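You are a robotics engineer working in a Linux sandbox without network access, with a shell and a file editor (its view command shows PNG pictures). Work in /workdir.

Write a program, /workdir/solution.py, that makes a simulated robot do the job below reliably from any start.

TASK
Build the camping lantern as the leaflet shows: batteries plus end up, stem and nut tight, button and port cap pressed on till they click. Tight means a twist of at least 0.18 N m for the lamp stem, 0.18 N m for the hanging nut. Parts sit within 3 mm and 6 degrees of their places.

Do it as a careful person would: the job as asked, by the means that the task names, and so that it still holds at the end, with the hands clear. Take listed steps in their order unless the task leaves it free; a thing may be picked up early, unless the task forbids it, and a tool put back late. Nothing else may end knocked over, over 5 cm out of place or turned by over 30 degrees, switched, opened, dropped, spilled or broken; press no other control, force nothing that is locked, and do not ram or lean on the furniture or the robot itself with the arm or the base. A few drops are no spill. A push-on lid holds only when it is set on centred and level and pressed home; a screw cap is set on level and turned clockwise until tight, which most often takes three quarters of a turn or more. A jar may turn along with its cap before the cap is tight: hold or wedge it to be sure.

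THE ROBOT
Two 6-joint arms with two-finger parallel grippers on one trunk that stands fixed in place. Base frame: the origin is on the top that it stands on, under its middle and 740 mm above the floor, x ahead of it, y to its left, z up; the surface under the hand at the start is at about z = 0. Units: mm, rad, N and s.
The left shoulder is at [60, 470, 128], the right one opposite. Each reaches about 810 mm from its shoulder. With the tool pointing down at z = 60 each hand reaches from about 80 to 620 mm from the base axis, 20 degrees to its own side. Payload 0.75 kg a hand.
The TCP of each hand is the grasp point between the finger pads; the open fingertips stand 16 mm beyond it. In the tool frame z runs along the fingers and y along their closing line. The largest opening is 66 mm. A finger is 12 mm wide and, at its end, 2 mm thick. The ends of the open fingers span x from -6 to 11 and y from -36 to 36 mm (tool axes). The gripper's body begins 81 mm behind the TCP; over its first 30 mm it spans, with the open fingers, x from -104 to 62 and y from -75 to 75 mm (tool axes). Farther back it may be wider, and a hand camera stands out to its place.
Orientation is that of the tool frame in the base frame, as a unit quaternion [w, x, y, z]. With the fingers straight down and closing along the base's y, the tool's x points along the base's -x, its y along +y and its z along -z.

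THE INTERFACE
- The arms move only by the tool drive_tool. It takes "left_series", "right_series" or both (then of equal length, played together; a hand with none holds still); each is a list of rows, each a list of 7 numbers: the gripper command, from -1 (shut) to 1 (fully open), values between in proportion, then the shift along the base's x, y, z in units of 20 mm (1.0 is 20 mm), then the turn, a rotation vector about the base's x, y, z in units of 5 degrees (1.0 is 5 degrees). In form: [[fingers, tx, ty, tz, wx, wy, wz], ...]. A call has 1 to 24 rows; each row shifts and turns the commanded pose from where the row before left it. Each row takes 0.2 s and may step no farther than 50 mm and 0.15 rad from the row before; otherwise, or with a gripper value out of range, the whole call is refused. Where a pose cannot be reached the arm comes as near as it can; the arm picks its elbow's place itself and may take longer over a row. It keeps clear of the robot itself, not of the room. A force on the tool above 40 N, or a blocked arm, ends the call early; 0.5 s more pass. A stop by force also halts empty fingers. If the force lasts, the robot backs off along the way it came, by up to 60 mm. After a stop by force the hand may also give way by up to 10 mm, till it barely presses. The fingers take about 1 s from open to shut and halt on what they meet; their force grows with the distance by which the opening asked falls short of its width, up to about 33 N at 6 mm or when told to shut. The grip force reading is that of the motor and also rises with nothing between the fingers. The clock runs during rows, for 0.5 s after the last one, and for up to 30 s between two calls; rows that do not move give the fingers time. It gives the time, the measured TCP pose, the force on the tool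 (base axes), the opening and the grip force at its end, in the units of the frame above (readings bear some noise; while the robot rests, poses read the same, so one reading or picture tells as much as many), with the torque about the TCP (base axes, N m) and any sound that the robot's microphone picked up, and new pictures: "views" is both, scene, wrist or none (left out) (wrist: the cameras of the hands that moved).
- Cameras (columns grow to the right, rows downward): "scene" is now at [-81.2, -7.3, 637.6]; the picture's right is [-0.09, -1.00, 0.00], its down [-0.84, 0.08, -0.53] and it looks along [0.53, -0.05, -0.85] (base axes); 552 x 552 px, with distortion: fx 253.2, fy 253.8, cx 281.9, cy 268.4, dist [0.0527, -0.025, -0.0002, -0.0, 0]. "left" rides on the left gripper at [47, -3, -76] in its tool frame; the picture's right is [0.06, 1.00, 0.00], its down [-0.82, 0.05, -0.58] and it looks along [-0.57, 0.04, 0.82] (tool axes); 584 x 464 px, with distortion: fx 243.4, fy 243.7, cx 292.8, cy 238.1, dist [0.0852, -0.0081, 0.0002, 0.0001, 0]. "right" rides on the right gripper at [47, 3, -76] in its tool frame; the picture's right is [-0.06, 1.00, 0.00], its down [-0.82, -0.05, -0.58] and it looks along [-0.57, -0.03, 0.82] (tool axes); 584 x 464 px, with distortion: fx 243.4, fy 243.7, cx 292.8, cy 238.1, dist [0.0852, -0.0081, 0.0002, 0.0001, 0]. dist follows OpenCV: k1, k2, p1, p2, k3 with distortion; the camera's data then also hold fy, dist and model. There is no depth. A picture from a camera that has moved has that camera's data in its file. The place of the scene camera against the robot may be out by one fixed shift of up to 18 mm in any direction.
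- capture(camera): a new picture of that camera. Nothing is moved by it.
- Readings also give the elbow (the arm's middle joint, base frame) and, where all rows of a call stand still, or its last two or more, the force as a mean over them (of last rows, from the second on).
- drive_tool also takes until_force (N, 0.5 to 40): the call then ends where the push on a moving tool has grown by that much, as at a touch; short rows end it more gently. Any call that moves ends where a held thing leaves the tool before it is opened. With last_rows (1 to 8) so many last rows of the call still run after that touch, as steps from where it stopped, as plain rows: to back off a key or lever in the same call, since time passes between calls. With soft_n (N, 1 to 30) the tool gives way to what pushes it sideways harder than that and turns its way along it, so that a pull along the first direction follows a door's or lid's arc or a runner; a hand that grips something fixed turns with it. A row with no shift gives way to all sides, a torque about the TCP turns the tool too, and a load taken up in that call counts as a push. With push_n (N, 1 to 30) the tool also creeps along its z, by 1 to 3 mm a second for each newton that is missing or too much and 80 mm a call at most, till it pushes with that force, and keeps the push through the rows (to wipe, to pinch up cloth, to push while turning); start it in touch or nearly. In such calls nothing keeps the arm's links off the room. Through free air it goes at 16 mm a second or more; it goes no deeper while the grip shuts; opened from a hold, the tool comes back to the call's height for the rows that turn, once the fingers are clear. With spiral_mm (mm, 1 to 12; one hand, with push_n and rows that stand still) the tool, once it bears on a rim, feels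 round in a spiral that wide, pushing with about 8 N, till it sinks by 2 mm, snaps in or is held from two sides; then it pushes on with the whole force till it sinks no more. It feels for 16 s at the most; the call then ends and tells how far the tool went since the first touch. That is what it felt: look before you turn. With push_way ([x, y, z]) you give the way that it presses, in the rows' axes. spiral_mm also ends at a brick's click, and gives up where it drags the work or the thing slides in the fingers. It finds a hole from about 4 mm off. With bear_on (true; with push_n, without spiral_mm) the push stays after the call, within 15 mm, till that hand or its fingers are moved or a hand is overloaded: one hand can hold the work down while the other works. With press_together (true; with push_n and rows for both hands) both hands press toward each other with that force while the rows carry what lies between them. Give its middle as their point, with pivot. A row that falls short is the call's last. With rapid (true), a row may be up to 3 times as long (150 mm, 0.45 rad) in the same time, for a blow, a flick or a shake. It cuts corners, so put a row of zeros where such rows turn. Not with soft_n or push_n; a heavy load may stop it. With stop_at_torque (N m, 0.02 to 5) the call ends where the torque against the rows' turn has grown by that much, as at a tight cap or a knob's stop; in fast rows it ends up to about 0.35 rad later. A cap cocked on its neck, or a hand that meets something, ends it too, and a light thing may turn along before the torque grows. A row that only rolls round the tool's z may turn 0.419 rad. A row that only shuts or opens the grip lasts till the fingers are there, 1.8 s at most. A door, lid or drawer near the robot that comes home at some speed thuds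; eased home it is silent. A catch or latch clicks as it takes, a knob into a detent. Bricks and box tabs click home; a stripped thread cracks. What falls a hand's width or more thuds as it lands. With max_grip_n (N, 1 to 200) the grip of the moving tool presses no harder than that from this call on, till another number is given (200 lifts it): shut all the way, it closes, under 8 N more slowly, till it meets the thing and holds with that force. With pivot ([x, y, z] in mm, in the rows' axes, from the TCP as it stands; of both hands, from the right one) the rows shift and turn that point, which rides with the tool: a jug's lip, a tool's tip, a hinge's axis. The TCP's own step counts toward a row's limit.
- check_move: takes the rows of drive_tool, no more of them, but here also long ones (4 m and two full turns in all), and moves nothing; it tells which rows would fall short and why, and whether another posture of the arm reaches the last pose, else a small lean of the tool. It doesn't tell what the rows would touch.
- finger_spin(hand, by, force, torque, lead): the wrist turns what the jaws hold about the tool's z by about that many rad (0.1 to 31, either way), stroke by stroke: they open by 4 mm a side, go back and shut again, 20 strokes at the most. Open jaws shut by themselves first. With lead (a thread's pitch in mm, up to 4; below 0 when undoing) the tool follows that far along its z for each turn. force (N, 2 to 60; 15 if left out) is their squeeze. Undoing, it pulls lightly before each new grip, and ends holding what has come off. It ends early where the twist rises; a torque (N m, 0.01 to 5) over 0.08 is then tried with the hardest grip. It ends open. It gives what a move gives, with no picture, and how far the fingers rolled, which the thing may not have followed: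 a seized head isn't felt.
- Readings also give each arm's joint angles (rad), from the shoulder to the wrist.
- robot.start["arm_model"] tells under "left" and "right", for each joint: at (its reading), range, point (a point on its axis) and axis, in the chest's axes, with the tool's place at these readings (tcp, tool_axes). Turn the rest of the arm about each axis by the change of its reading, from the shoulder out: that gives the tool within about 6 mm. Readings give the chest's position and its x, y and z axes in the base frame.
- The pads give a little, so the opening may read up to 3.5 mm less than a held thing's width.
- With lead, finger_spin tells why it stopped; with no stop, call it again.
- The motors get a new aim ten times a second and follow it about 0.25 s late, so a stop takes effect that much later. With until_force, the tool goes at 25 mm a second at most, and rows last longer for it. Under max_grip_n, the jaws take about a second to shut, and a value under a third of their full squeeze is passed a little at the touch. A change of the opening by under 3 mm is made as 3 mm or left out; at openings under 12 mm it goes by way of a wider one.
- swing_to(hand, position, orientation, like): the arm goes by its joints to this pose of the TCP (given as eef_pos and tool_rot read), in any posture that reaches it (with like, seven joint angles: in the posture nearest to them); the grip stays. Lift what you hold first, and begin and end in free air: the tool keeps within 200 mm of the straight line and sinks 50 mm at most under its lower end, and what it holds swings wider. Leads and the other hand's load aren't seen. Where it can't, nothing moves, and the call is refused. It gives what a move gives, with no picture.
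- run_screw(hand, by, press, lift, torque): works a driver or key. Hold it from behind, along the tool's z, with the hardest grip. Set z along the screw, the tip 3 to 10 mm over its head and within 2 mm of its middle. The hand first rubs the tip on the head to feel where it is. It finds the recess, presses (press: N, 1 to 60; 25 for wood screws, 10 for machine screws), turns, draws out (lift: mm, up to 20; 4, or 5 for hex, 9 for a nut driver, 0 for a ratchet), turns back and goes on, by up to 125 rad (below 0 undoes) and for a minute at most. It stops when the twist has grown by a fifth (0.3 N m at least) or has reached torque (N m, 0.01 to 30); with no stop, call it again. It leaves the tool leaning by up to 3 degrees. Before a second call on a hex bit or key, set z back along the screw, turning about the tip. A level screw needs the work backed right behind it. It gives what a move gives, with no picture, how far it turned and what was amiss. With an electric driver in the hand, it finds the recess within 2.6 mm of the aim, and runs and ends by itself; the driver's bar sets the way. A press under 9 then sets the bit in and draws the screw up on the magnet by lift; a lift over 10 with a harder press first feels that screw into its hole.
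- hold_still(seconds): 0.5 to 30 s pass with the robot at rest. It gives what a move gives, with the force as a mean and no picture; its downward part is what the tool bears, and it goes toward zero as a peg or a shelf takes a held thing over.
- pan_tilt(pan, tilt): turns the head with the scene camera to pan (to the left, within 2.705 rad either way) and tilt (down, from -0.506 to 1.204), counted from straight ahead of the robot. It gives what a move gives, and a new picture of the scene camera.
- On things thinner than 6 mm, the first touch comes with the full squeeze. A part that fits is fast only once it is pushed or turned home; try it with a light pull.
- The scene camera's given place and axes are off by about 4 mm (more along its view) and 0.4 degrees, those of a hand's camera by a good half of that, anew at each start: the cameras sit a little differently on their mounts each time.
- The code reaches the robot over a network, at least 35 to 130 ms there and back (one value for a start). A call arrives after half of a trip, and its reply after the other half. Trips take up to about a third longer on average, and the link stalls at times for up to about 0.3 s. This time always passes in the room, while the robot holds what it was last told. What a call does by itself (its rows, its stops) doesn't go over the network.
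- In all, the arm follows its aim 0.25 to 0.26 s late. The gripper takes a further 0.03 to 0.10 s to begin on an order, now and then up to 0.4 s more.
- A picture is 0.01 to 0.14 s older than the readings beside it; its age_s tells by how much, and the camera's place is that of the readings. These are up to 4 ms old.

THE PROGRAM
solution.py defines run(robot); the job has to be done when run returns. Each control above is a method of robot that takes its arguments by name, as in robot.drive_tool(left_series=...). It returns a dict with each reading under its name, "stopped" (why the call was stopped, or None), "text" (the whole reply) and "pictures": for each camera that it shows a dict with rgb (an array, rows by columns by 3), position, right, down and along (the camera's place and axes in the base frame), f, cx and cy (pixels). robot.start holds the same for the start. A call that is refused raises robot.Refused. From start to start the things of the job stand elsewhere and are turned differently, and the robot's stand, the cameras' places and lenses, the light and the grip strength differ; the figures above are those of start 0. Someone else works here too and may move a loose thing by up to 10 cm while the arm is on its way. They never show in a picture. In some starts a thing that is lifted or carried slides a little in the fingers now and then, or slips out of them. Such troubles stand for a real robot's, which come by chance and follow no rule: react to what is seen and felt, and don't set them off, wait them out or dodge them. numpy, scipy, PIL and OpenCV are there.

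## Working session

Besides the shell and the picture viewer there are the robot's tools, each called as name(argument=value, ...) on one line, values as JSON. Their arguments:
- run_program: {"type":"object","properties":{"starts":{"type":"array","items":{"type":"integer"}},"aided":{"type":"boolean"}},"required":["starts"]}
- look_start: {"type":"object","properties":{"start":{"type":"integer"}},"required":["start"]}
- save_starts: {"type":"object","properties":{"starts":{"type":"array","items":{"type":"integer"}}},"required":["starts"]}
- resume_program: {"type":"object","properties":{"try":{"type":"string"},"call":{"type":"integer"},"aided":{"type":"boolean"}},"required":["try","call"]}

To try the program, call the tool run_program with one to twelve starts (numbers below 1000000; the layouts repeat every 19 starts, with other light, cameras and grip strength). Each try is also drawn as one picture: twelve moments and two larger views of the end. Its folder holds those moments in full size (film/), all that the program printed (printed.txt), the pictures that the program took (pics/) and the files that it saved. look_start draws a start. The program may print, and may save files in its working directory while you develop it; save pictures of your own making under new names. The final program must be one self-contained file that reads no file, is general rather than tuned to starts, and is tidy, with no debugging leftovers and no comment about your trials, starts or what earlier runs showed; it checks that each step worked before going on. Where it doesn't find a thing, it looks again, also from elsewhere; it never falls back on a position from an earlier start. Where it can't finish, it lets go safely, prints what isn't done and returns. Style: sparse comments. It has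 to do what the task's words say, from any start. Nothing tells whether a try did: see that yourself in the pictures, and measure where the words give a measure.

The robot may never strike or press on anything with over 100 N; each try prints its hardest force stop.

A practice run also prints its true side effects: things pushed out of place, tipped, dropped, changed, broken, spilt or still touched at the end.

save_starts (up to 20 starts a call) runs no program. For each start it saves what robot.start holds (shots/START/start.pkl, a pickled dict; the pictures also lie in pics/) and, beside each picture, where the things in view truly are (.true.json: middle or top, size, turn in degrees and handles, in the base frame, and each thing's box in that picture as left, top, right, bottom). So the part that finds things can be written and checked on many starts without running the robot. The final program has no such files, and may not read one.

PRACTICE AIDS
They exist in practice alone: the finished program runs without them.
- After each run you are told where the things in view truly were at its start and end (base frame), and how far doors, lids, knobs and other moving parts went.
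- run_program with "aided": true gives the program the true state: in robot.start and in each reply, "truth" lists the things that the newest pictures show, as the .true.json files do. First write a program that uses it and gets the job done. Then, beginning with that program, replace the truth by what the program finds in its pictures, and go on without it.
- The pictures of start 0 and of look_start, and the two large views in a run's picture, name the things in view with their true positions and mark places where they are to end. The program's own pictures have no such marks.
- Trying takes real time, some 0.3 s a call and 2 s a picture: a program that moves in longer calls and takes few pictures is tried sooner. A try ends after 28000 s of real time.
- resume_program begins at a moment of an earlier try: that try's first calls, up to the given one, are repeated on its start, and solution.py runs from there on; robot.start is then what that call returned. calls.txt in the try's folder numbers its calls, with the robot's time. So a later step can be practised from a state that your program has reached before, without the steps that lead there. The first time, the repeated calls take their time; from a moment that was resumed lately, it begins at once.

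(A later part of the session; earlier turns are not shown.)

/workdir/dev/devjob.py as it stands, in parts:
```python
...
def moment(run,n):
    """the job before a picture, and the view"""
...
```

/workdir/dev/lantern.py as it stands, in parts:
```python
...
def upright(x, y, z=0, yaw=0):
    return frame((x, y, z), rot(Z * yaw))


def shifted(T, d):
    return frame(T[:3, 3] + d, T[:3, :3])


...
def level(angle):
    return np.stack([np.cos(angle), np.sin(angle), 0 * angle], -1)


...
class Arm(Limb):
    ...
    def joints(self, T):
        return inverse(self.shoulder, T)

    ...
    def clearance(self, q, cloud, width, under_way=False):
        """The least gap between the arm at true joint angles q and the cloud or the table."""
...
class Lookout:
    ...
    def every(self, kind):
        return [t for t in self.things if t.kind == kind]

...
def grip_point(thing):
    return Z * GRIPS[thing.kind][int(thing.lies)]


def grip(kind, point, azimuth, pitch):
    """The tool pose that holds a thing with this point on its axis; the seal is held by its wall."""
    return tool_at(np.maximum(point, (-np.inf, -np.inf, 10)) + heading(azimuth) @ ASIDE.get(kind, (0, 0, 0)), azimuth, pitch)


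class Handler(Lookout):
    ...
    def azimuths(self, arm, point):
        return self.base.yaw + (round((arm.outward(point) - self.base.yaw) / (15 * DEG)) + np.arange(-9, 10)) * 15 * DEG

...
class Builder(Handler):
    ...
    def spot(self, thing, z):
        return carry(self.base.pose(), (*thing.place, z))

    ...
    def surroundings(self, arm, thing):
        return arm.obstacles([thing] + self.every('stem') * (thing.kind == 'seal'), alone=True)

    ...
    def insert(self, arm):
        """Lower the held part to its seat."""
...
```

```bash
cd /workdir/dev; cat devjob.py; cat g.py; cat /tmp/r.py; cat lg.py mv.py; cat ed.py; cat lay.py
```

```text
from dbg import *
import time,os,lantern
def log(*a,loud=False,**k):
    with open('log.txt','a') as f: print(*a,file=f,**k)
    if loud: print(*a,**k)
lantern.print=lambda *a:log(*a,loud=len(a)==1)
class Tap:
    """logs calls; pictures go to png files"""
    def __init__(s,robot,n=0): s.r=robot; s.start=robot.start; s.log=[('start',{},robot.start)]; s.Refused=robot.Refused; s.n=n; s.last=robot.start
    def __getattr__(s,n):
        if n.startswith('__'): raise AttributeError(n)
        def f(**k):
            s.n+=1; r=getattr(s.r,n)(**k)
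            if n=='capture': s.pic=r['pictures'][k['camera']]; s.pic['truth']=r.get('truth')
            else:
                s.last=r
                with open('moves.pkl','ab') as f: pickle.dump((s.n,n,k,{a:b for a,b in r.items() if a not in('pictures',)}),f)
                extra={a:b for a,b in r.items() if not a.startswith(('left','right','chest','head','pictures','text')) and a!='t' and b}
                extra.pop('stops so far',0); extra.pop('truth',0)
                if 'until_force' in k: extra={}; log('~',end='')
                pass
                if extra: log(' ',s.n,n,' '.join(f'{a}: {str(b)[:70 if a=='stopped' else 200]}' for a,b in extra.items() if not a.startswith('stopped ')),loud=any(w in r['text'] for w in ('thud','crack','out of reach')))
            return r
        return f
def show(seen): return ' '.join(f"{'' if ok else '!'}{t.kind[:4]}:{t.support:.2f},{t.surprise:.0f}" for t,ok in seen.items() if ok is not None)
Top=getattr(lantern,'Builder',None) or Handler
class Dev(Top):
    verbose=0
    def __getstate__(s): return {k:v for k,v in s.__dict__.items() if k!='robot'}
    def picture(s,arm=None):
        v=super().picture(arm); os.makedirs('st',exist_ok=True); p=dict(s.robot.pic); p['rgb']=cv2.imencode('.png',p['rgb'])[1]
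        pickle.dump((s,arm and arm.name,p),open(f'st/{s.robot.n:04d}.pkl','wb')); return v
    def look(s,arm=None,*a,**k):
        v,seen=super().look(arm,*a,**k)
        log(' ',s.robot.n,'look',arm.name[0] if arm else 's',show(dict(list(seen.items())[:3])),' '.join('!'+t.kind[:4] for t,ok in list(seen.items())[3:] if ok is False),*[(s.foot(x.load).round(1),round(lean(x.load.pose())/DEG,1),seen.get(x.load),x.width) for x in s.arms if x.load])
        return v,seen
    def mark(s,tag=''):
        pickle.dump(s,open(f'mark{s.robot.n}.pkl','wb')); print('MARK',s.robot.n,tag)
    def say(s,arm,tag,goal=None):
        r=s.robot.last; o=''
        if tag=='dn': print('(%.1f %.1f %.1f F%.0f)'%(*(s.foot(arm.load)-(*goal,0)),r[arm.name+'_ft_force'][2]),end=''); return
        if arm.load:
            B=inv(s.base.pose())@arm.load.pose(); p=B[:3,3].copy()
            if goal is not None: p[:2]-=goal[:2]
            o='foot %s tilt %.1f'%(p.round(1),lean(B)/DEG)
        print(' ',s.robot.n,tag,o,'w %.1f'%arm.width,'F',r[arm.name+'_ft_force'],r['stopped'] or '',r.get('sound') or r.get('sounds') or '')
def begin(robot): return Dev(Tap(robot))
def resume(robot,run,n):
    j=pickle.load(open(glob.glob(f'/workdir/runs/{run}*/mark{n}.pkl')[0],'rb')); j.robot=Tap(robot,n)
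    for t in j.things: t.shape=SHAPES[t.kind]
    for a in j.arms:
        if 'left_eef_pos' in robot.start: a.read(robot.start)
    return j
def moment(run,n):
    """the job before a picture, and the view"""
    j,name,p=pickle.load(open(min(glob.glob(f'/workdir/runs/{run}/st/*.pkl'),key=lambda f:abs(int(f[-8:-4])-n)),'rb')); p['rgb']=cv2.imdecode(p['rgb'],1)
    for t in j.things: t.shape=SHAPES[t.kind]
    j.clicks=0
    for t in j.things: t.__dict__.setdefault('tumbled',False)
    for a in j.arms: a.__dict__.setdefault('home',tool_at(np.array([310,a.shoulder[1]/470*500,290]),.12*a.shoulder[1]/470))
    class R:
        Refused=KeyError
        def capture(s,camera): return {'pictures':{camera:p}}
    for a in j.arms:
        if not hasattr(a,"sag"): a.sag=j.world.state.add(np.zeros(6)); a.lever=np.zeros(6)
    for t in j.things:
        if 'known' in t.__dict__: t.found=t.__dict__.pop('known'); t.fitted=False
    if not j.rack.found and not j.one('stem').parent:
        for thing, place in zip(j.every('stem') + j.every('rod'), [(0, 0)] + SOCKETS): thing.put(j.rack, upright(*place, RACK_BOARD[5]), np.zeros(6)); thing.found = True
    j.__dict__.setdefault('failures',0); j.__dict__.setdefault('chance',np.random.default_rng(0))
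    j.robot=R(); j.__class__=Top; arm=name and j.arms[name=='right']
    return j,arm
Shape.__reduce__=lambda s:(int,())
_line=Arm.correct
def line(s,T,*a,**k):
    r=_line(s,T,*a,**k); j=s.job
    if s.load and s.load is not j.base and getattr(s.load,'place',None) is not None:
        f=j.foot(s.load)-(*s.load.place,0)
        if norm(f[:2])<30: log('(%.1f %.1f %.1f F%.0f)'%(*f,r[s.name+'_ft_force'][2]),end='')
    return r
Arm.correct=line
def wrapm(name,loud,after=None):
    if not hasattr(Top,name): return
    def f(s,*a,**k):
        d=' '.join(x.kind if isinstance(x,Thing) else x.name[0] if isinstance(x,Arm) else '%.0f'%(x/DEG) if isinstance(x,float) and name=='pick' else '' for x in a)
        log('\n%d %s %s'%(s.robot.n,name,d))
        try: r=getattr(Top,name)(s,*a,**k)
        except Trouble as e: log(s.robot.n,name,d,'TROUBLE',str(e)[:75],loud=not getattr(e,'told',0)); e.told=1; raise
        log(s.robot.n,name,' '.join(d.split()),after(s,r,*a,**k) if after else '',loud=loud); return r
    setattr(Dev,name,f)
wrapm('pick',0,lambda s,r,arm,t,*a,**k:'w%.1f'%arm.width)
wrapm('move',1,lambda s,r,t,*a:t.at.round())
wrapm('install',0,lambda s,r,t,*a,**k:'%s tilt %.1f'%((s.foot(t)-(*t.place,0)).round(1),lean(t.pose())/DEG))
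def twist(s,arm,*a,**k):
    r=Top.twist(s,arm,*a,**k); log('[%.1f %.2f%s z%.1f]'%(arm.q[5]/DEG,r[0],'S'*r[1],arm.at[2]),end=''); return r
Dev.twist=twist
wrapm('hunt',0,lambda s,r,t:'%s lean %.0f yaw %.0f'%(t.middle.round(),lean(t.pose())/DEG,t.yaw/DEG))
for n in ('lay_over','lay_aside'): wrapm(n,1)
for n in ('post','brace','park','release','approach','survey'): wrapm(n,0)
def guarded(main,robot):
    import traceback
    j=begin(robot)
    try: main(j)
    except Exception as e:
        print('FAILED',j.robot.n,repr(e),[(f.name,f.lineno) for f in traceback.extract_tb(e.__traceback__) if 'lantern' in f.filename][-4:])
    j.mark()
from lay import *
class Fake(Top):
    def survey(s): pass
    def pick(s,arm,t,*a): s.t=t; s.a=a
    def drag(s,arm,T): s.set_down(arm,T)
    def set_down(s,arm,T): out.append('%s%s%.0f>%s'%(s.t.kind[:3],arm.name[0].upper(),s.a[1]/DEG,T[:2,3].round().astype(int))); s.t.put(None,T,np.zeros(6))
for s in map(int,sys.argv[1:]):
    j=layout(s); j.__class__=Fake; out=[s]; t0=time.time()
    if not j.base.known: continue
    try: j.draw_near()
    except Trouble as e: out.append(e)
    out.append('(%ds)'%(time.time()-t0))
    for t in j.steps():
        p=j.plan(t,t.pose())
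        for _ in range(3):
            if p: break
            try: j.put_on(t)
            except Trouble as e: out+=[e]*('hard' not in str(e))
            p=j.plan(t,t.pose())
        out.append(t.kind[:3]+':'+(p[0].name[0]+'%.0f'%(p[2]/DEG) if p else 'NONE'))
        t.put(j.base,upright(*t.place,SEATS[t.kind][3]),np.zeros(6))
    print(*out,round(time.time()-t0))
import sys,os; sys.path.insert(0,'/workdir/dev')
from devjob import *
def table(j,t,arm,pitches=(-20,0,10,20,30,40,50,60)):
    top,_,low,_=SEATS[t.kind]; seat=j.spot(t,low)+grip_point(t); cloud=j.surroundings(arm,t)
    print(t.kind,arm.name,'dist',norm((seat-arm.shoulder)[:2]).round(),'dir',round(wrap(bearing(seat-j.base.at)-arm.outward(j.base.at))/DEG))
    for p in pitches:
        row=[]
        for a in j.azimuths(arm,seat):
            T=grip(t.kind,seat,a,p*DEG); path=[arm.joints(shifted(T,Z*h)) for h in np.linspace(0,top-low+20,4)]
            row.append(' .' if path[0] is None else ' -' if any(q is None for q in path) else '%2.0f'%min(arm.clearance(q,cloud,min(66,GRIPS[t.kind][2]+12)) for q in path))
        tk=min(j.taking(arm,t,a,p*DEG,cloud,t.pose()) for a in j.azimuths(arm,t.at))
        print('%3d'%p,*row,'| take %.1f'%tk)
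for run,n in (('039_start26',880),('039_start29',700),('039_start46',930)):
    j,_=moment(run,n); t=[t for t in j.every('rod') if not t.fitted][0]; print(run,j.every('rod').index(t),j.base.at); table(j,t,j.arms[0])
j,_=moment('039_start34',1083); table(j,j.one('reflector'),j.arms[1],(0,10,20,30)); print([(t.kind,j.foot(t).round(1)) for t in j.things if t.fitted and t.kind in('rod','globe','stem')])
"""lg.py RUN a b [width]: log lines between call numbers"""
import sys,glob,re
f=glob.glob(f'/workdir/runs/{sys.argv[1]}/log.txt')[0]; a,b=int(sys.argv[2]),int(sys.argv[3]); w=int(sys.argv[4]) if len(sys.argv)>4 else 400; n=0
for l in open(f):
    l=re.sub(r"\s*\d+ \w+ truth: .*","",l); l=re.sub(r"truth: .*","",l); l=re.sub(r"\d+ drive_tool stopped.*changed by as.*","~",l)
    m=re.search(r'(?:^|\s)(\d+) [a-z]',l)
    if m: n=int(m[1])
    l=re.sub(r'\s+',' ',l.replace('(array(','').replace(' ,',',')).strip()
    if a<=n<=b and l and not re.match(r'\d+ (post|park|release|approach|brace)[ a-z]*$',l): print(l if len(l)<w else l[:w//3]+' ... '+l[-2*w//3:])
"""mv.py RUN a b : the moves"""
from dbg import *
def moves(run):
    f=open(glob.glob(f'/workdir/runs/{run}/moves.pkl')[0],'rb'); out=[]
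    while 1:
        try: out.append(pickle.load(f))
        except EOFError: return out
if __name__=='__main__':
  for n,name,k,r in moves(sys.argv[1]):
    if int(sys.argv[2])<=n<=int(sys.argv[3]):
        for h in ('left','right'):
            if h+'_series' in k or k.get('hand')==h:
                rows=np.array(k.get(h+'_series',[[0]*7]))
                print(n,name[:6],h[0],'t%.0f'%r['t'],len(rows),'j%.2f'%rows[-1,0],(rows[:,1:4].sum(0)*20).round(1),{a:b for a,b in k.items() if 'series' not in a and a!='hand'} or '',r[h+'_eef_pos'],'w',r[h+'_width'],'g',r[h+'_finger_force'],'F',r[h+'_ft_force'],*(['T',r[h+'_torque']] if len(sys.argv)>4 else []),(r['stopped'] or '')[:60],r.get('heard') or '')
def sub(f,a,b):
    f='/workdir/src/'+f if '/' not in f else f
    s=open(f).read(); assert s.count(a)==1,(f,a,s.count(a)); open(f,'w').write(s.replace(a,b))
def cut(f,a,b,new):
    """replace from the start of a up to (not including) b"""
    f='/workdir/src/'+f if '/' not in f else f
    s=open(f).read(); assert s.count(a)==1,(f,a,s.count(a)); i=s.index(a); j=s.index(b,i+1) if b else len(s); open(f,'w').write(s[:i]+new+s[j:])
"""layout(s): the job after the first survey"""
from devjob import *
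def layout(s):
    f=f'/tmp/lay{s}.pkl'
    if not os.path.exists(f):
        if s<10:
            from surv import setup
            j,v=setup(f'007_start{s}'); j.__class__=Dev
            for t in j.things: t.known or j.find(v,t)
        else: j=pickle.load(open(sorted(glob.glob(f'/workdir/runs/03[56]_start{s}/mark*.pkl'))[-1],'rb'))
        pickle.dump(j,open(f,'wb'))
    j=pickle.load(open(f,'rb')); j.__class__=Top; j.failures=0; j.chance=np.random.default_rng(0)
    for t in j.things: t.shape=SHAPES[t.kind]; t.tumbled=False; t.rest=np.eye(4)
    for a in j.arms: a.home=tool_at(np.array([310,a.shoulder[1]/470*500,290]),.12*a.shoulder[1]/470)
    return j
def plan_view(j,extra=(),sc=.33):
    im=np.full((int(700*sc),int(1250*sc),3),255,np.uint8); P=lambda p:np.c_[(625-p[:,1])*sc,(660-p[:,0])*sc].astype(np.int32)
    cols=dict(base=(0,150,0),hood=(0,200,100),cover=(0,200,100),battery=(255,0,0),seal=(0,0,255),button=(0,200,255),cap=(0,0,0),nut=(150,0,150),rack=(0,80,150))
    for f in FIXTURES: cv2.fillConvexPoly(im,cv2.convexHull(P(f)),(200,200,200))
    for t in j.things:
        if t.known: cv2.fillConvexPoly(im,cv2.convexHull(P(carry(t.pose(),t.shape.cloud))),cols.get(t.kind,(140,140,140)))
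    for T in extra: cv2.polylines(im,[cv2.convexHull(P(carry(T,j.base.shape.cloud)))],True,(0,0,255))
    im[-1]=0; im[:,-1]=0
    return im
if __name__=='__main__':
    ims=[]
    for s in range(19):
        j=layout(s); im=plan_view(j); cv2.putText(im,'%d %d %d'%(s,*[norm((j.base.at-a.shoulder)[:2]) for a in j.arms]),(4,16),0,.5,(0,0,0)); ims.append(im)
    tile(ims,4)
```

```bash
cd /workdir; ls runs | tail -30; ls runs/039_start21 | head; df -h . | tail -1
```

```text
037_start18
037_start2
037_start3
037_start5
037_start6
037_start7
038_start100
038_start101
038_start102
038_start103
038_start19
038_start22
038_start24
038_start27
038_start28
038_start31
038_start32
038_start36
039_start104
039_start105
039_start106
039_start107
039_start21
039_start25
039_start26
039_start29
039_start30
039_start33
039_start34
039_start46
calls.txt
film
film.png
log.txt
mark1965.pkl
moves.pkl
pics
printed.txt
solution.py
st
/dev/vda        252G  9.2G   72G  12% /
```

```bash
cd /workdir/dev; python /tmp/r.py; python lay.py; cat dbg.py | head -60
```

```text
039_start26 2 [197.3  -57.88  -0.  ]
rod left dist 598.0 dir 15
-20  -  .  .  .  .  .  .  .  .  .  .  .  .  .  .  .  .  .  - | take 1.6
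  0  .  .  .  .  .  .  .  .  .  .  .  .  .  .  .  .  .  .  . | take 1.6
 10  .  .  .  .  .  .  .  .  .  .  .  .  .  .  .  .  .  .  . | take 1.6
 20  .  .  .  .  .  .  .  -  -  -  -  -  -  .  .  .  .  .  . | take 1.9
 30  .  .  .  .  .  -  -  0  0  0  3  0  -  -  .  .  .  .  . | take 2.4
 40  .  .  .  .  .  -  0  0  0  0  0  0  0  -  .  .  .  .  . | take 2.6
 50  .  .  .  .  .  0  0  0  0  0  0  0  0  0  -  .  .  .  . | take 2.7
 60  .  .  .  .  -  0  0  0  0  .  0  0  0  0  -  .  .  .  . | take 2.7
039_start29 0 [289.73 -35.98  -0.  ]
rod left dist 610.0 dir -5
-20  .  .  .  .  .  .  .  .  .  .  .  .  .  .  .  .  .  .  . | take 1.7
  0  .  .  .  .  .  .  .  .  .  .  .  .  .  .  .  .  .  .  . | take 1.7
 10  .  .  .  .  .  .  .  .  .  .  .  .  .  .  .  .  .  .  . | take 1.8
 20  .  .  .  .  .  .  .  .  -  -  -  -  .  .  .  .  .  .  . | take 2.1
 30  .  .  .  .  .  .  -  -  0  2  0  0  -  .  .  .  .  .  . | take 2.6
 40  .  .  .  .  .  -  0  0  0  0  0  0  0  -  .  .  .  .  . | take 2.6
 50  .  .  .  .  .  -  0  0  0  0  0  0  0  0  .  .  .  .  . | take 2.6
 60  .  .  .  .  .  0  0  0  0  .  0  0  0  0  -  .  .  .  . | take 2.6
039_start46 2 [212.08 -46.02  -0.  ]
rod left dist 585.0 dir -31
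-20  -  .  .  .  .  .  .  .  .  .  .  .  .  .  .  .  .  -  - | take 1.7
  0  .  .  .  .  .  .  .  .  .  .  .  .  .  .  .  .  .  .  . | take 1.8
 10  .  .  .  .  .  .  .  .  .  .  .  .  .  .  .  .  .  .  . | take 1.9
 20  .  .  .  .  .  -  -  -  -  0  -  -  -  .  .  .  .  .  . | take 2.2
 30  .  .  .  .  .  -  0  3  0  0  0  0  0  -  .  .  .  .  . | take 2.4
 40  .  .  .  .  -  0  0  0  0  0  0  0  0  0  .  .  .  .  . | take 2.4
 50  .  .  .  .  -  0  0  0  0  0  0  0  0  0  -  .  .  .  . | take 2.5
 60  .  .  .  .  -  0  0  0  0  .  0  0  0  0  -  .  .  .  . | take 2.5
reflector right dist 480.0 dir -67
  0  1  1  1  1  1  1  1  1  1  1  1  1  1  1  1  1  1  1  1 | take 1.4
 10  -  -  1  1  1  1  1  1  1  1  1  1  1  1  1  1  1  -  - | take 1.5
 20  -  -  -  1  1  1  1  1  1  1  1  1  1  1  1  1  -  -  - | take 1.8
 30  .  -  -  1  1  1  1  2  1  1  1  2  1  1  1  1  -  .  . | take 2.2
[('stem', array([ 0.1, -0.1, 87.5])), ('rod', array([38.8, 38.4, 18.7])), ('rod', array([-38.8,  38.6,  18.5])), ('rod', array([-37.9, -39.1,  20. ])), ('rod', array([ 38.4, -38.1,  19.9])), ('globe', array([-0. , -0. , 83.2]))]
import sys,glob,pickle,json
from lantern import *
np.set_printoptions(suppress=True,linewidth=220,precision=2,legacy='1.25')
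def loadlog(run): return pickle.load(open(glob.glob(f'/workdir/runs/{run}*')[0]+'/log.pkl','rb'))
def overlay(world,view,z=2,things=None,flip=True,mask=True):
    im=np.clip(view.rgb[...,::-1],0,255).astype(np.uint8).copy()
    if mask: im[view.usable==0]=(im[view.usable==0]*.7+(50,0,0)).astype(np.uint8)
    im=cv2.resize(im,None,fx=z,fy=z,interpolation=cv2.INTER_CUBIC)
    for t in (things or world.things):
        if t.known:
            p,_=world.outline(view,t,t.pose())
            for u in view.project(carry(t.pose(),p)): cv2.circle(im,tuple(np.round(((u+.5)*z-.5)*8).astype(int)),6,(255,0,255),-1,cv2.LINE_AA,3)
    return np.ascontiguousarray(im[::-1,::-1]) if flip else im
def tile(ims,cols,f='/workdir/v/z.png'):
    h=max(i.shape[0] for i in ims); w=max(i.shape[1] for i in ims)
    ims=[cv2.copyMakeBorder(i,0,h-i.shape[0],0,w-i.shape[1],0) for i in ims]
    while len(ims)%cols: ims.append(ims[0]*0)
    cv2.imwrite(f,np.vstack([np.hstack(ims[i:i+cols]) for i in range(0,len(ims),cols)]))
def zoom(world,view,t,size=440,pad=1.15,dots=True):
    uv=view.project(carry(t.pose(),t.shape.cloud)); c=(uv.max(0)+uv.min(0))/2; h=(uv.max(0)-uv.min(0)).max()/2*pad+3; z=size/2/h
    s=1 if view.camera.parent is None else -1
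    M=np.array([[s*z,0,size/2-s*z*c[0]],[0,s*z,size/2-s*z*c[1]]])
    im=cv2.warpAffine((255*(np.clip(view.rgb[...,::-1],0,255)/255)**.8).astype(np.uint8),M,(size,size),flags=cv2.INTER_CUBIC)
    if dots:
        p,_=world.outline(view,t,t.pose())
        for u in view.project(carry(t.pose(),p))@M[:,:2].T+M[:,2]: cv2.circle(im,tuple(np.round(u*8).astype(int)),8,(255,0,255),-1,cv2.LINE_AA,3)
    return im
def plot(panels,f='/workdir/v/z.png',w=1200,h=190):
    out=[]; cols=[(200,0,0),(0,0,220),(0,150,0),(0,0,0),(200,0,200),(0,160,200)]
    for ys in panels:
        im=np.full((h,w,3),255,np.uint8); lo=min(np.min(y) for y in ys); hi=max(np.max(y) for y in ys)+1e-6; n=max(len(y) for y in ys)
        st=10**np.floor(np.log10((hi-lo)/1.5)); 
        for g in np.arange(np.ceil(lo/st),hi/st)*st:
            v=int(h-8-(g-lo)/(hi-lo)*(h-16)); cv2.line(im,(40,v),(w,v),(225,225,225)); cv2.putText(im,'%g'%round(g,3),(0,v+3),0,.35,(0,0,0))
        for y,c in zip(ys,cols):
            p=np.c_[45+np.arange(len(y))*(w-50)/n,h-8-(np.array(y)-lo)/(hi-lo)*(h-16)].astype(np.int32); cv2.polylines(im,[p],False,c,1,cv2.LINE_AA)
            for q in p: cv2.circle(im,tuple(map(int,q)),2,c,-1)
        im[-1]=0; out.append(im)
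    cv2.imwrite(f,np.vstack(out))
def scatter(sets,lim,size=400):
    im=np.full((size,size,3),255,np.uint8); cols=[(200,0,0),(0,0,220),(0,150,0)]
    for g in np.arange(-4,4.1,.25):
        u=int(size/2+g/lim*size/2); c=(0,0,0) if g==0 else (190,)*3 if g%1==0 else (232,)*3; cv2.line(im,(u,0),(u,size),c); cv2.line(im,(0,u),(size,u),c)
    cv2.line(im,(0,size),(size,0),(150,)*3)
    for (x,y),c in zip(sets,cols):
        for a,b in zip(x,y): cv2.circle(im,(int(size/2+a/lim*size/2),int(size/2-b/lim*size/2)),2,c,-1)
    return im
```

View /workdir/v/z.png

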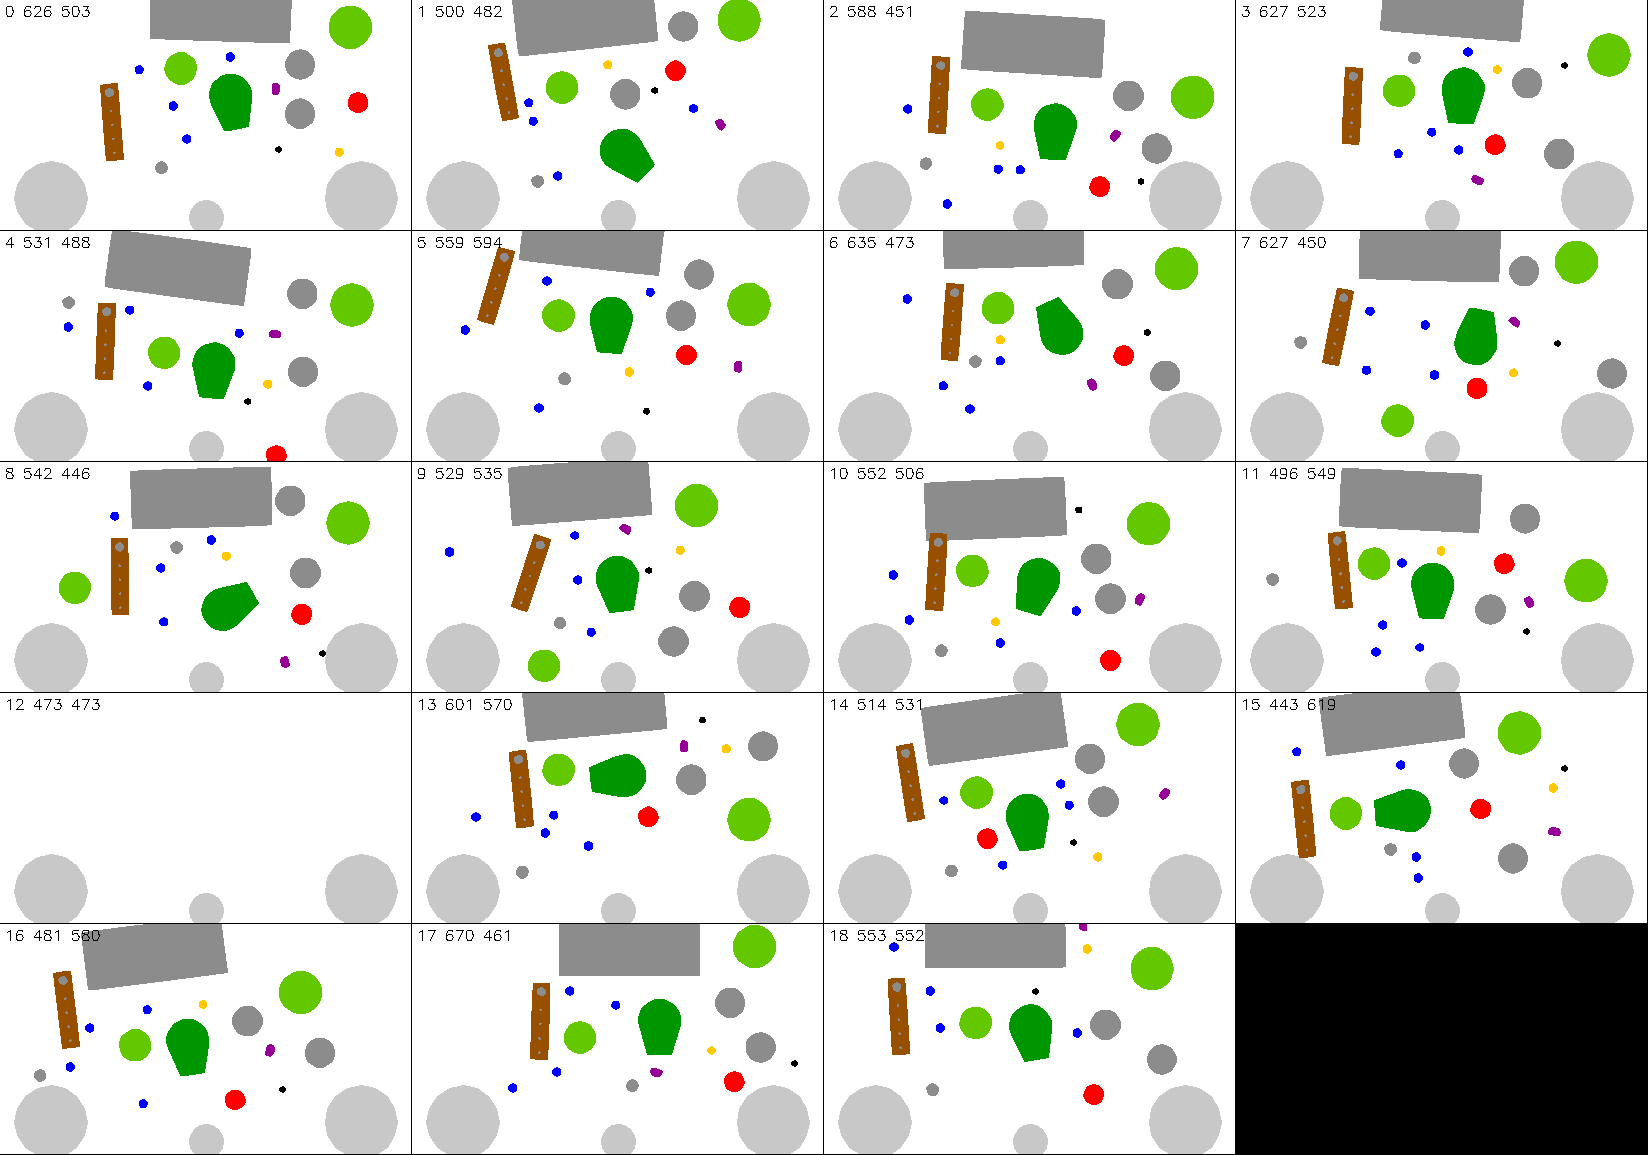

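```bash
cd /workdir/dev; cat > /tmp/r.py <<'E'
import sys,os; sys.path.insert(0,'/workdir/dev')
from devjob import *
j,_=moment('039_start29',700); arm=j.arms[0]
rods=j.every('rod')
for t in j.things:
    if not t.fitted and t.kind not in('base','rod','rack','leaflet'): t.found=False
j.one('globe').put(j.base,upright(0,0,78),np.zeros(6))
for gh in (145,150):
  GRIPS['rod']=(gh,)+GRIPS['rod'][1:]
  for D in (480,495,510,525,540):
    row=[]
    for d in (0,10,20,30,45,60,90):
        p=arm.shoulder+D*level(-68*DEG); j.base.put(None,upright(*p[:2],0,-68*DEG-PI/4+d*DEG),np.zeros(6))
        for t,h in zip(rods,ROD_HOLES): t.place=h; t.put(j.base,upright(*h,20),np.zeros(6))
        t=rods[0]; top,_,low,_=SEATS['rod']; seat=j.spot(t,low)+grip_point(t); cloud=j.surroundings(arm,t); res=[]
        for pt in (0,10,20,30):
            g=[]
            for a in j.azimuths(arm,seat):
                T=grip('rod',seat,a,pt*DEG); path=[arm.joints(shifted(T,Z*h)) for h in np.linspace(0,top-low+20,4)]
                g.append(-1 if any(q is None for q in path) else min(arm.clearance(q,cloud,18) for q in path))
            res.append('%2.0f'%max(g) if max(g)>=0 else ' .')
        row.append(' '.join(res))
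    print(gh,D,' | '.join(row))
E
python /tmp/r.py; grep -h "move base" ../runs/03[6789]*/log.txt | grep '\['
```

```text
145 480  . 10  8  4 |  . 10  8  4 |  . 10  8  4 |  . 10  8  4 |  . 10  8  5 | 11 10  8  5 | 14 14 14 14
145 495  .  .  8  4 |  .  .  8  4 |  .  .  8  4 |  .  7  8  4 |  . 10  8  5 |  . 10  8  5 | 14 14 14 14
145 510  .  .  8  4 |  .  .  8  4 |  .  .  8  4 |  .  .  8  4 |  .  .  8  4 |  .  4  8  5 |  . 11 11 12
145 525  .  .  8  4 |  .  .  8  4 |  .  .  8  4 |  .  .  8  4 |  .  .  8  4 |  .  .  4  5 |  .  4  9 12
145 540  .  .  .  4 |  .  .  .  4 |  .  .  .  4 |  .  .  .  4 |  .  .  0  4 |  .  .  2  4 |  .  4  5 10
150 480  . 13  9  7 |  . 13  9  7 |  . 13  9  7 |  . 13  9  7 |  . 13  9  7 |  . 13  9  7 | 16 15 16 17
150 495  .  .  9  7 |  .  .  9  7 |  .  .  9  7 |  .  .  9  7 |  . 11  9  7 |  . 13  9  7 | 16 15 16 17
150 510  .  .  9  7 |  .  .  9  7 |  .  .  9  7 |  .  .  9  7 |  .  .  9  7 |  .  7  9  7 |  . 12 13 15
150 525  .  .  9  7 |  .  .  9  7 |  .  .  9  7 |  .  .  9  7 |  .  .  7  7 |  .  .  7  7 |  .  7  9 15
150 540  .  .  .  7 |  .  .  .  7 |  .  .  .  7 |  .  .  .  7 |  .  .  4  7 |  .  .  4  7 |  .  .  4 10
54 move base [250. -40.  -0.]
61 move base [250. -41.  -0.]
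92 move base [250.  43.  -0.]
54 move base [250. -37.  -0.]
88 move base [250.  41.  -0.]
48 move base [246. -38.   0.]
117 move base [251. -34.   0.]
78 move base [246.  29.  -0.]
52 move base [247.  36.   0.]
46 move base [239.  35.   0.]
88 move base [246. -38.   0.]
105 move base [252. -41.   0.]
53 move base [250. -36.  -0.]
47 move base [241.  37.  -0.]
87 move base [244. -42.  -0.]
47 move base [248. -38.  -0.]
83 move base [188. -59.  -0.]
103 move base [241.  36.  -0.]
55 move base [189. -33.  -0.]
109 move base [241. -32.  -0.]
```

```bash
cd /workdir/dev; for s in 29 34 104; do echo == $s; grep -n "base slipped" ../runs/039_start$s/log.txt | head -2; done; python lg.py 039_start29 20 110 200; python mv.py 039_start29 38 60
```

```text
== 29
72:46 move base  TROUBLE the base slipped in the fingers
73:46 install button TROUBLE the base slipped in the fingers
== 34
120:86 move base  TROUBLE the base slipped in the fingers
121:86 install button TROUBLE the base slipped in the fingers
== 104
71:52 move base  TROUBLE the base slipped in the fingers
72:52 install button TROUBLE the base slipped in the fingers
20 look r base:0.85,1 leaf:0.78,1 cove:0.82,5
22 look r base:0.90,1 leaf:0.86,3 cove:0.71,13
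25 look r base:0.87,0 leaf:0.95,0
25 install button
25 survey
28 look s leaf:0.88,0 base:0.81,0 hood:0.78,0
28 survey
28 move base
28 pick r base 58 10
31 look r base:0.87,0 leaf:0.76,2
33 look r base:0.88,1 leaf:0.71,2
36 look r base:0.84,1 leaf:0.55,6 !butt
38 pick r base 58 10 w7.2
39 drive_tool stopped: stopped in row 12 (right hand): the held thing left the tool; the comm
~
46 move base TROUBLE the base slipped in the fingers
46 install button TROUBLE the base slipped in the fingers
46 install button
46 survey
47 look s leaf:0.90,0 hood:0.77,0 cove:0.79,0
47 survey
47 pick l button -26 0
50 look l butt:0.94,8 leaf:0.97,15 base:0.80,2 !cove
52 look l butt:0.84,2 leaf:0.98,5 base:0.71,4 !cove
55 look l butt:0.83,4 leaf:0.98,7 base:0.75,3 !batt
59 look l butt:0.73,2 leaf:0.83,3 base:0.75,1 [ -86.8, -149., 55.7]), 0.5, 0.72816074, 22.9)
59 pick l button -26 0 w22.9
63 look l base:0.86,1 !cap [-19.3, -81.2, 70.8]), 1.1, 0.8558541, 22.9)
64 look r base:0.66,2 !cove:0.57,3 [-19.5, -81.4, 71.9]), 1.2, 0.6552512, 22.9)
(0.4 0.7 62.1 F3)(0.1 0.1 57.1 F0) 67 look l base:0.77,1 !cap [-17.9, -84., 56.3]), 0.5, 0.84304845, 22.9)
68 look r base:0.64,0 !cove:0.53,0 [-18.3, -84.2, 57.6]), 0.3, 0.76758933, 22.9)
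(0.1 0.4 55.9 F3)(-0.5 0.3 52.5 F2)(0.9 -0.9 52.0 F1)(0.8 -0.9 50.5 F2)(1.0 -0.4 48.5 F4)(0.9 -0.2 48.3 F3)(1.0 0.5 46.2 F2)(0.7 0.5 43.8 F1)
81 look l base:0.78,0
82 look r base:0.64,1 !cove:0.44,0
button True [ 1.7 0.5 42.4] 0.6
87 look l base:0.77,1 leaf:0.74,2
88 look r base:0.68,1 !cove:0.51,1
92 drive_tool heard: snap
~94 install button [ 1.8 0.5 42.6] tilt 0.4
94 install cap
94 survey
99 look s leaf:0.81,0 base:0.79,0 hood:0.78,0
99 survey
99 pick r cap -87 -20
102 look r cap:0.94,2 !leaf:0.35,16 !glob
104 look r cap:0.93,0 !leaf:0.31,3
107 look r cap:0.92,1 leaf:0.71,9
38 drive_ r t90 4 j-1.00 [0. 0. 0.] {'max_grip_n': 200} [324.4, -19.7, 72.4] w 7.2 g 28.9 F [-0.2, 0.8, 4.9]  
39 drive_ r t94 12 j-1.00 [-67.2 -11.3  10.2]  [257.5, -32.9, 70.7] w 0.0 g 22.4 F [-0.3, -1.9, -0.5] stopped in row 12 (right hand): the held thing left the tool 
40 drive_ r t95 12 j-1.00 [ 0.  0. 18.] {'until_force': 0.5} [257.3, -33.6, 70.6] w 0.0 g 22.3 F [-2.1, -5.2, 0.1] stopped in row 2 (right hand): the force on the tool changed 
41 drive_ r t98 9 j-1.00 [0. 0. 0.] {'max_grip_n': 1} [257.3, -33.6, 70.6] w 0.0 g 22.6 F [-0.2, -1.8, -0.1]  
42 drive_ r t101 9 j-0.03 [0. 0. 0.] {'max_grip_n': 1} [257.3, -32.9, 70.8] w 31.9 g 0.0 F [1.5, 4.4, 2.2]  
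43 drive_ r t101 1 j-0.03 [0. 0. 0.] {'max_grip_n': 200} [257.3, -32.9, 70.8] w 31.9 g 0.1 F [1.0, 3.3, 0.8]  
44 drive_ r t104 8 j-0.03 [ 0.   0.2 90.1]  [258.0, -32.7, 149.0] w 31.9 g 0.0 F [0.2, 1.6, -7.1]  
45 drive_ r t109 24 j-0.03 [  71.1 -460.   140.6]  [332.8, -490.3, 305.1] w 31.9 g 0.0 F [4.7, 0.0, 1.3]  
46 drive_ r t110 3 j-0.03 [-10.4 -12.    4. ]  [321.9, -502.0, 310.0] w 31.9 g 0.0 F [8.5, -0.6, 6.7]  
48 drive_ l t117 24 j1.00 [-103.6 -389.7 -122.3]  [213.5, 117.0, 174.7] w 66.1 g 0.0 F [-3.5, 6.6, 0.2]  
49 drive_ l t119 5 j1.00 [-20.8  -9.4 -95.9]  [194.0, 105.5, 80.9] w 66.1 g 0.1 F [0.8, -0.1, 5.4]  
51 drive_ l t121 5 j1.00 [  3.   -1.4 -34.9]  [196.1, 103.7, 46.3] w 66.1 g 0.1 F [0.6, -0.6, 3.8]  
53 drive_ l t122 4 j0.24 [ 2.4  0.7 -8. ]  [196.7, 104.1, 38.7] w 40.9 g 0.1 F [0.0, -0.6, 4.9]  
54 drive_ l t124 6 j0.24 [  0.8  -0.3 -14.5]  [198.3, 103.2, 24.7] w 40.9 g 0.1 F [0.6, -1.4, 5.5]  
56 drive_ l t126 4 j0.24 [-0.2  0.5 -3.1]  [198.1, 104.0, 21.7] w 40.9 g 0.0 F [-0.6, -0.2, 4.3]  
57 drive_ l t128 4 j-1.00 [0. 0. 0.] {'max_grip_n': 25} [198.0, 103.9, 21.1] w 22.9 g 22.2 F [-0.3, -0.5, 6.2]  
58 drive_ l t130 7 j-1.00 [ 1.7 -3.  69.5]  [198.1, 105.8, 78.3] w 22.9 g 22.5 F [0.6, -1.6, -8.4]  
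60 drive_ r t136 24 j1.00 [  50.   312.4 -133.8]  [368.4, -191.1, 178.7] w 66.1 g 0.1 F [-0.8, 2.2, 5.3]  
```

```bash
cd /workdir/dev; for s in 21 25 30 33 46 106 26 34; do echo == $s; grep -h "TROUBLE" ../runs/039_start$s/printed.txt | cut -c1-90; done
```

```text
== 21
491 brace l  TROUBLE no free way for the left arm
703 pick r globe 22 20 TROUBLE the globe slipped in the fingers
842 install globe TROUBLE the globe does not go on
972 install globe TROUBLE the globe does not go on
1332 install rod TROUBLE the rod does not go home
1366 install rod TROUBLE the rod does not go home
1468 install rod TROUBLE the rod does not go on
1627 pick r reflector 128 40 TROUBLE the reflector slipped in the fingers
1814 brace l  TROUBLE no free way for the left arm
== 25
== 30
874 install rod TROUBLE the rod does not go home
== 33
161 pick r battery 52 0 TROUBLE the battery is not where it was
180 install battery TROUBLE the battery slipped in the fingers
227 install battery TROUBLE the battery was hard to get at
== 46
83 move cap  TROUBLE no way to move the cap
86 pick l cap -0 50 TROUBLE the cap is not where it was
90 pick r cap 90 -30 TROUBLE the right arm fell short
130 install cap TROUBLE the cap was hard to get at
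190 pick r battery 45 20 TROUBLE the battery is not where it was
963 install rod TROUBLE the rod was badly held
968 pick l rod -30 30 TROUBLE the rod is not where it was
1292 install nut TROUBLE the nut was hard to get at
== 106
32 pick l button -16 10 TROUBLE the button is not where it was
157 install battery TROUBLE test drop
198 install battery TROUBLE the battery was hard to get at
677 install globe TROUBLE test drop
703 install globe TROUBLE the left arm fell short
758 park r TROUBLE the right arm fell short
924 install rod TROUBLE the rod does not go on
1100 post r    TROUBLE no free way for the right arm
1299 install nut TROUBLE test drop
== 26
197 pick l battery -44 0 TROUBLE the battery slipped in the fingers
911 install rod TROUBLE the rod was badly held
916 pick l rod 29 30 TROUBLE the rod is not where it was
922 pick l rod -155 0 TROUBLE the rod is not where it was
932 pick l rod 22 10 TROUBLE the rod is not where it was
939 pick l rod -159 0 TROUBLE the rod is not where it was
949 pick l rod -153 -10 TROUBLE the rod is not where it was
962 pick l rod 22 0 TROUBLE the rod is not where it was
968 pick l rod 24 10 TROUBLE the rod is not where it was
975 pick l rod 21 0 TROUBLE the rod is not where it was
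== 34
86 move base  TROUBLE the base slipped in the fingers
1083 move reflector  TROUBLE no way to move the reflector
1084 move reflector  TROUBLE no way to move the reflector
1085 move reflector  TROUBLE no way to move the reflector
1088 move reflector  TROUBLE no way to move the reflector
1092 move reflector  TROUBLE no way to move the reflector
1097 move reflector  TROUBLE no way to move the reflector
1103 move reflector  TROUBLE no way to move the reflector
1109 move reflector  TROUBLE no way to move the reflector
1115 move reflector  TROUBLE no way to move the reflector
```

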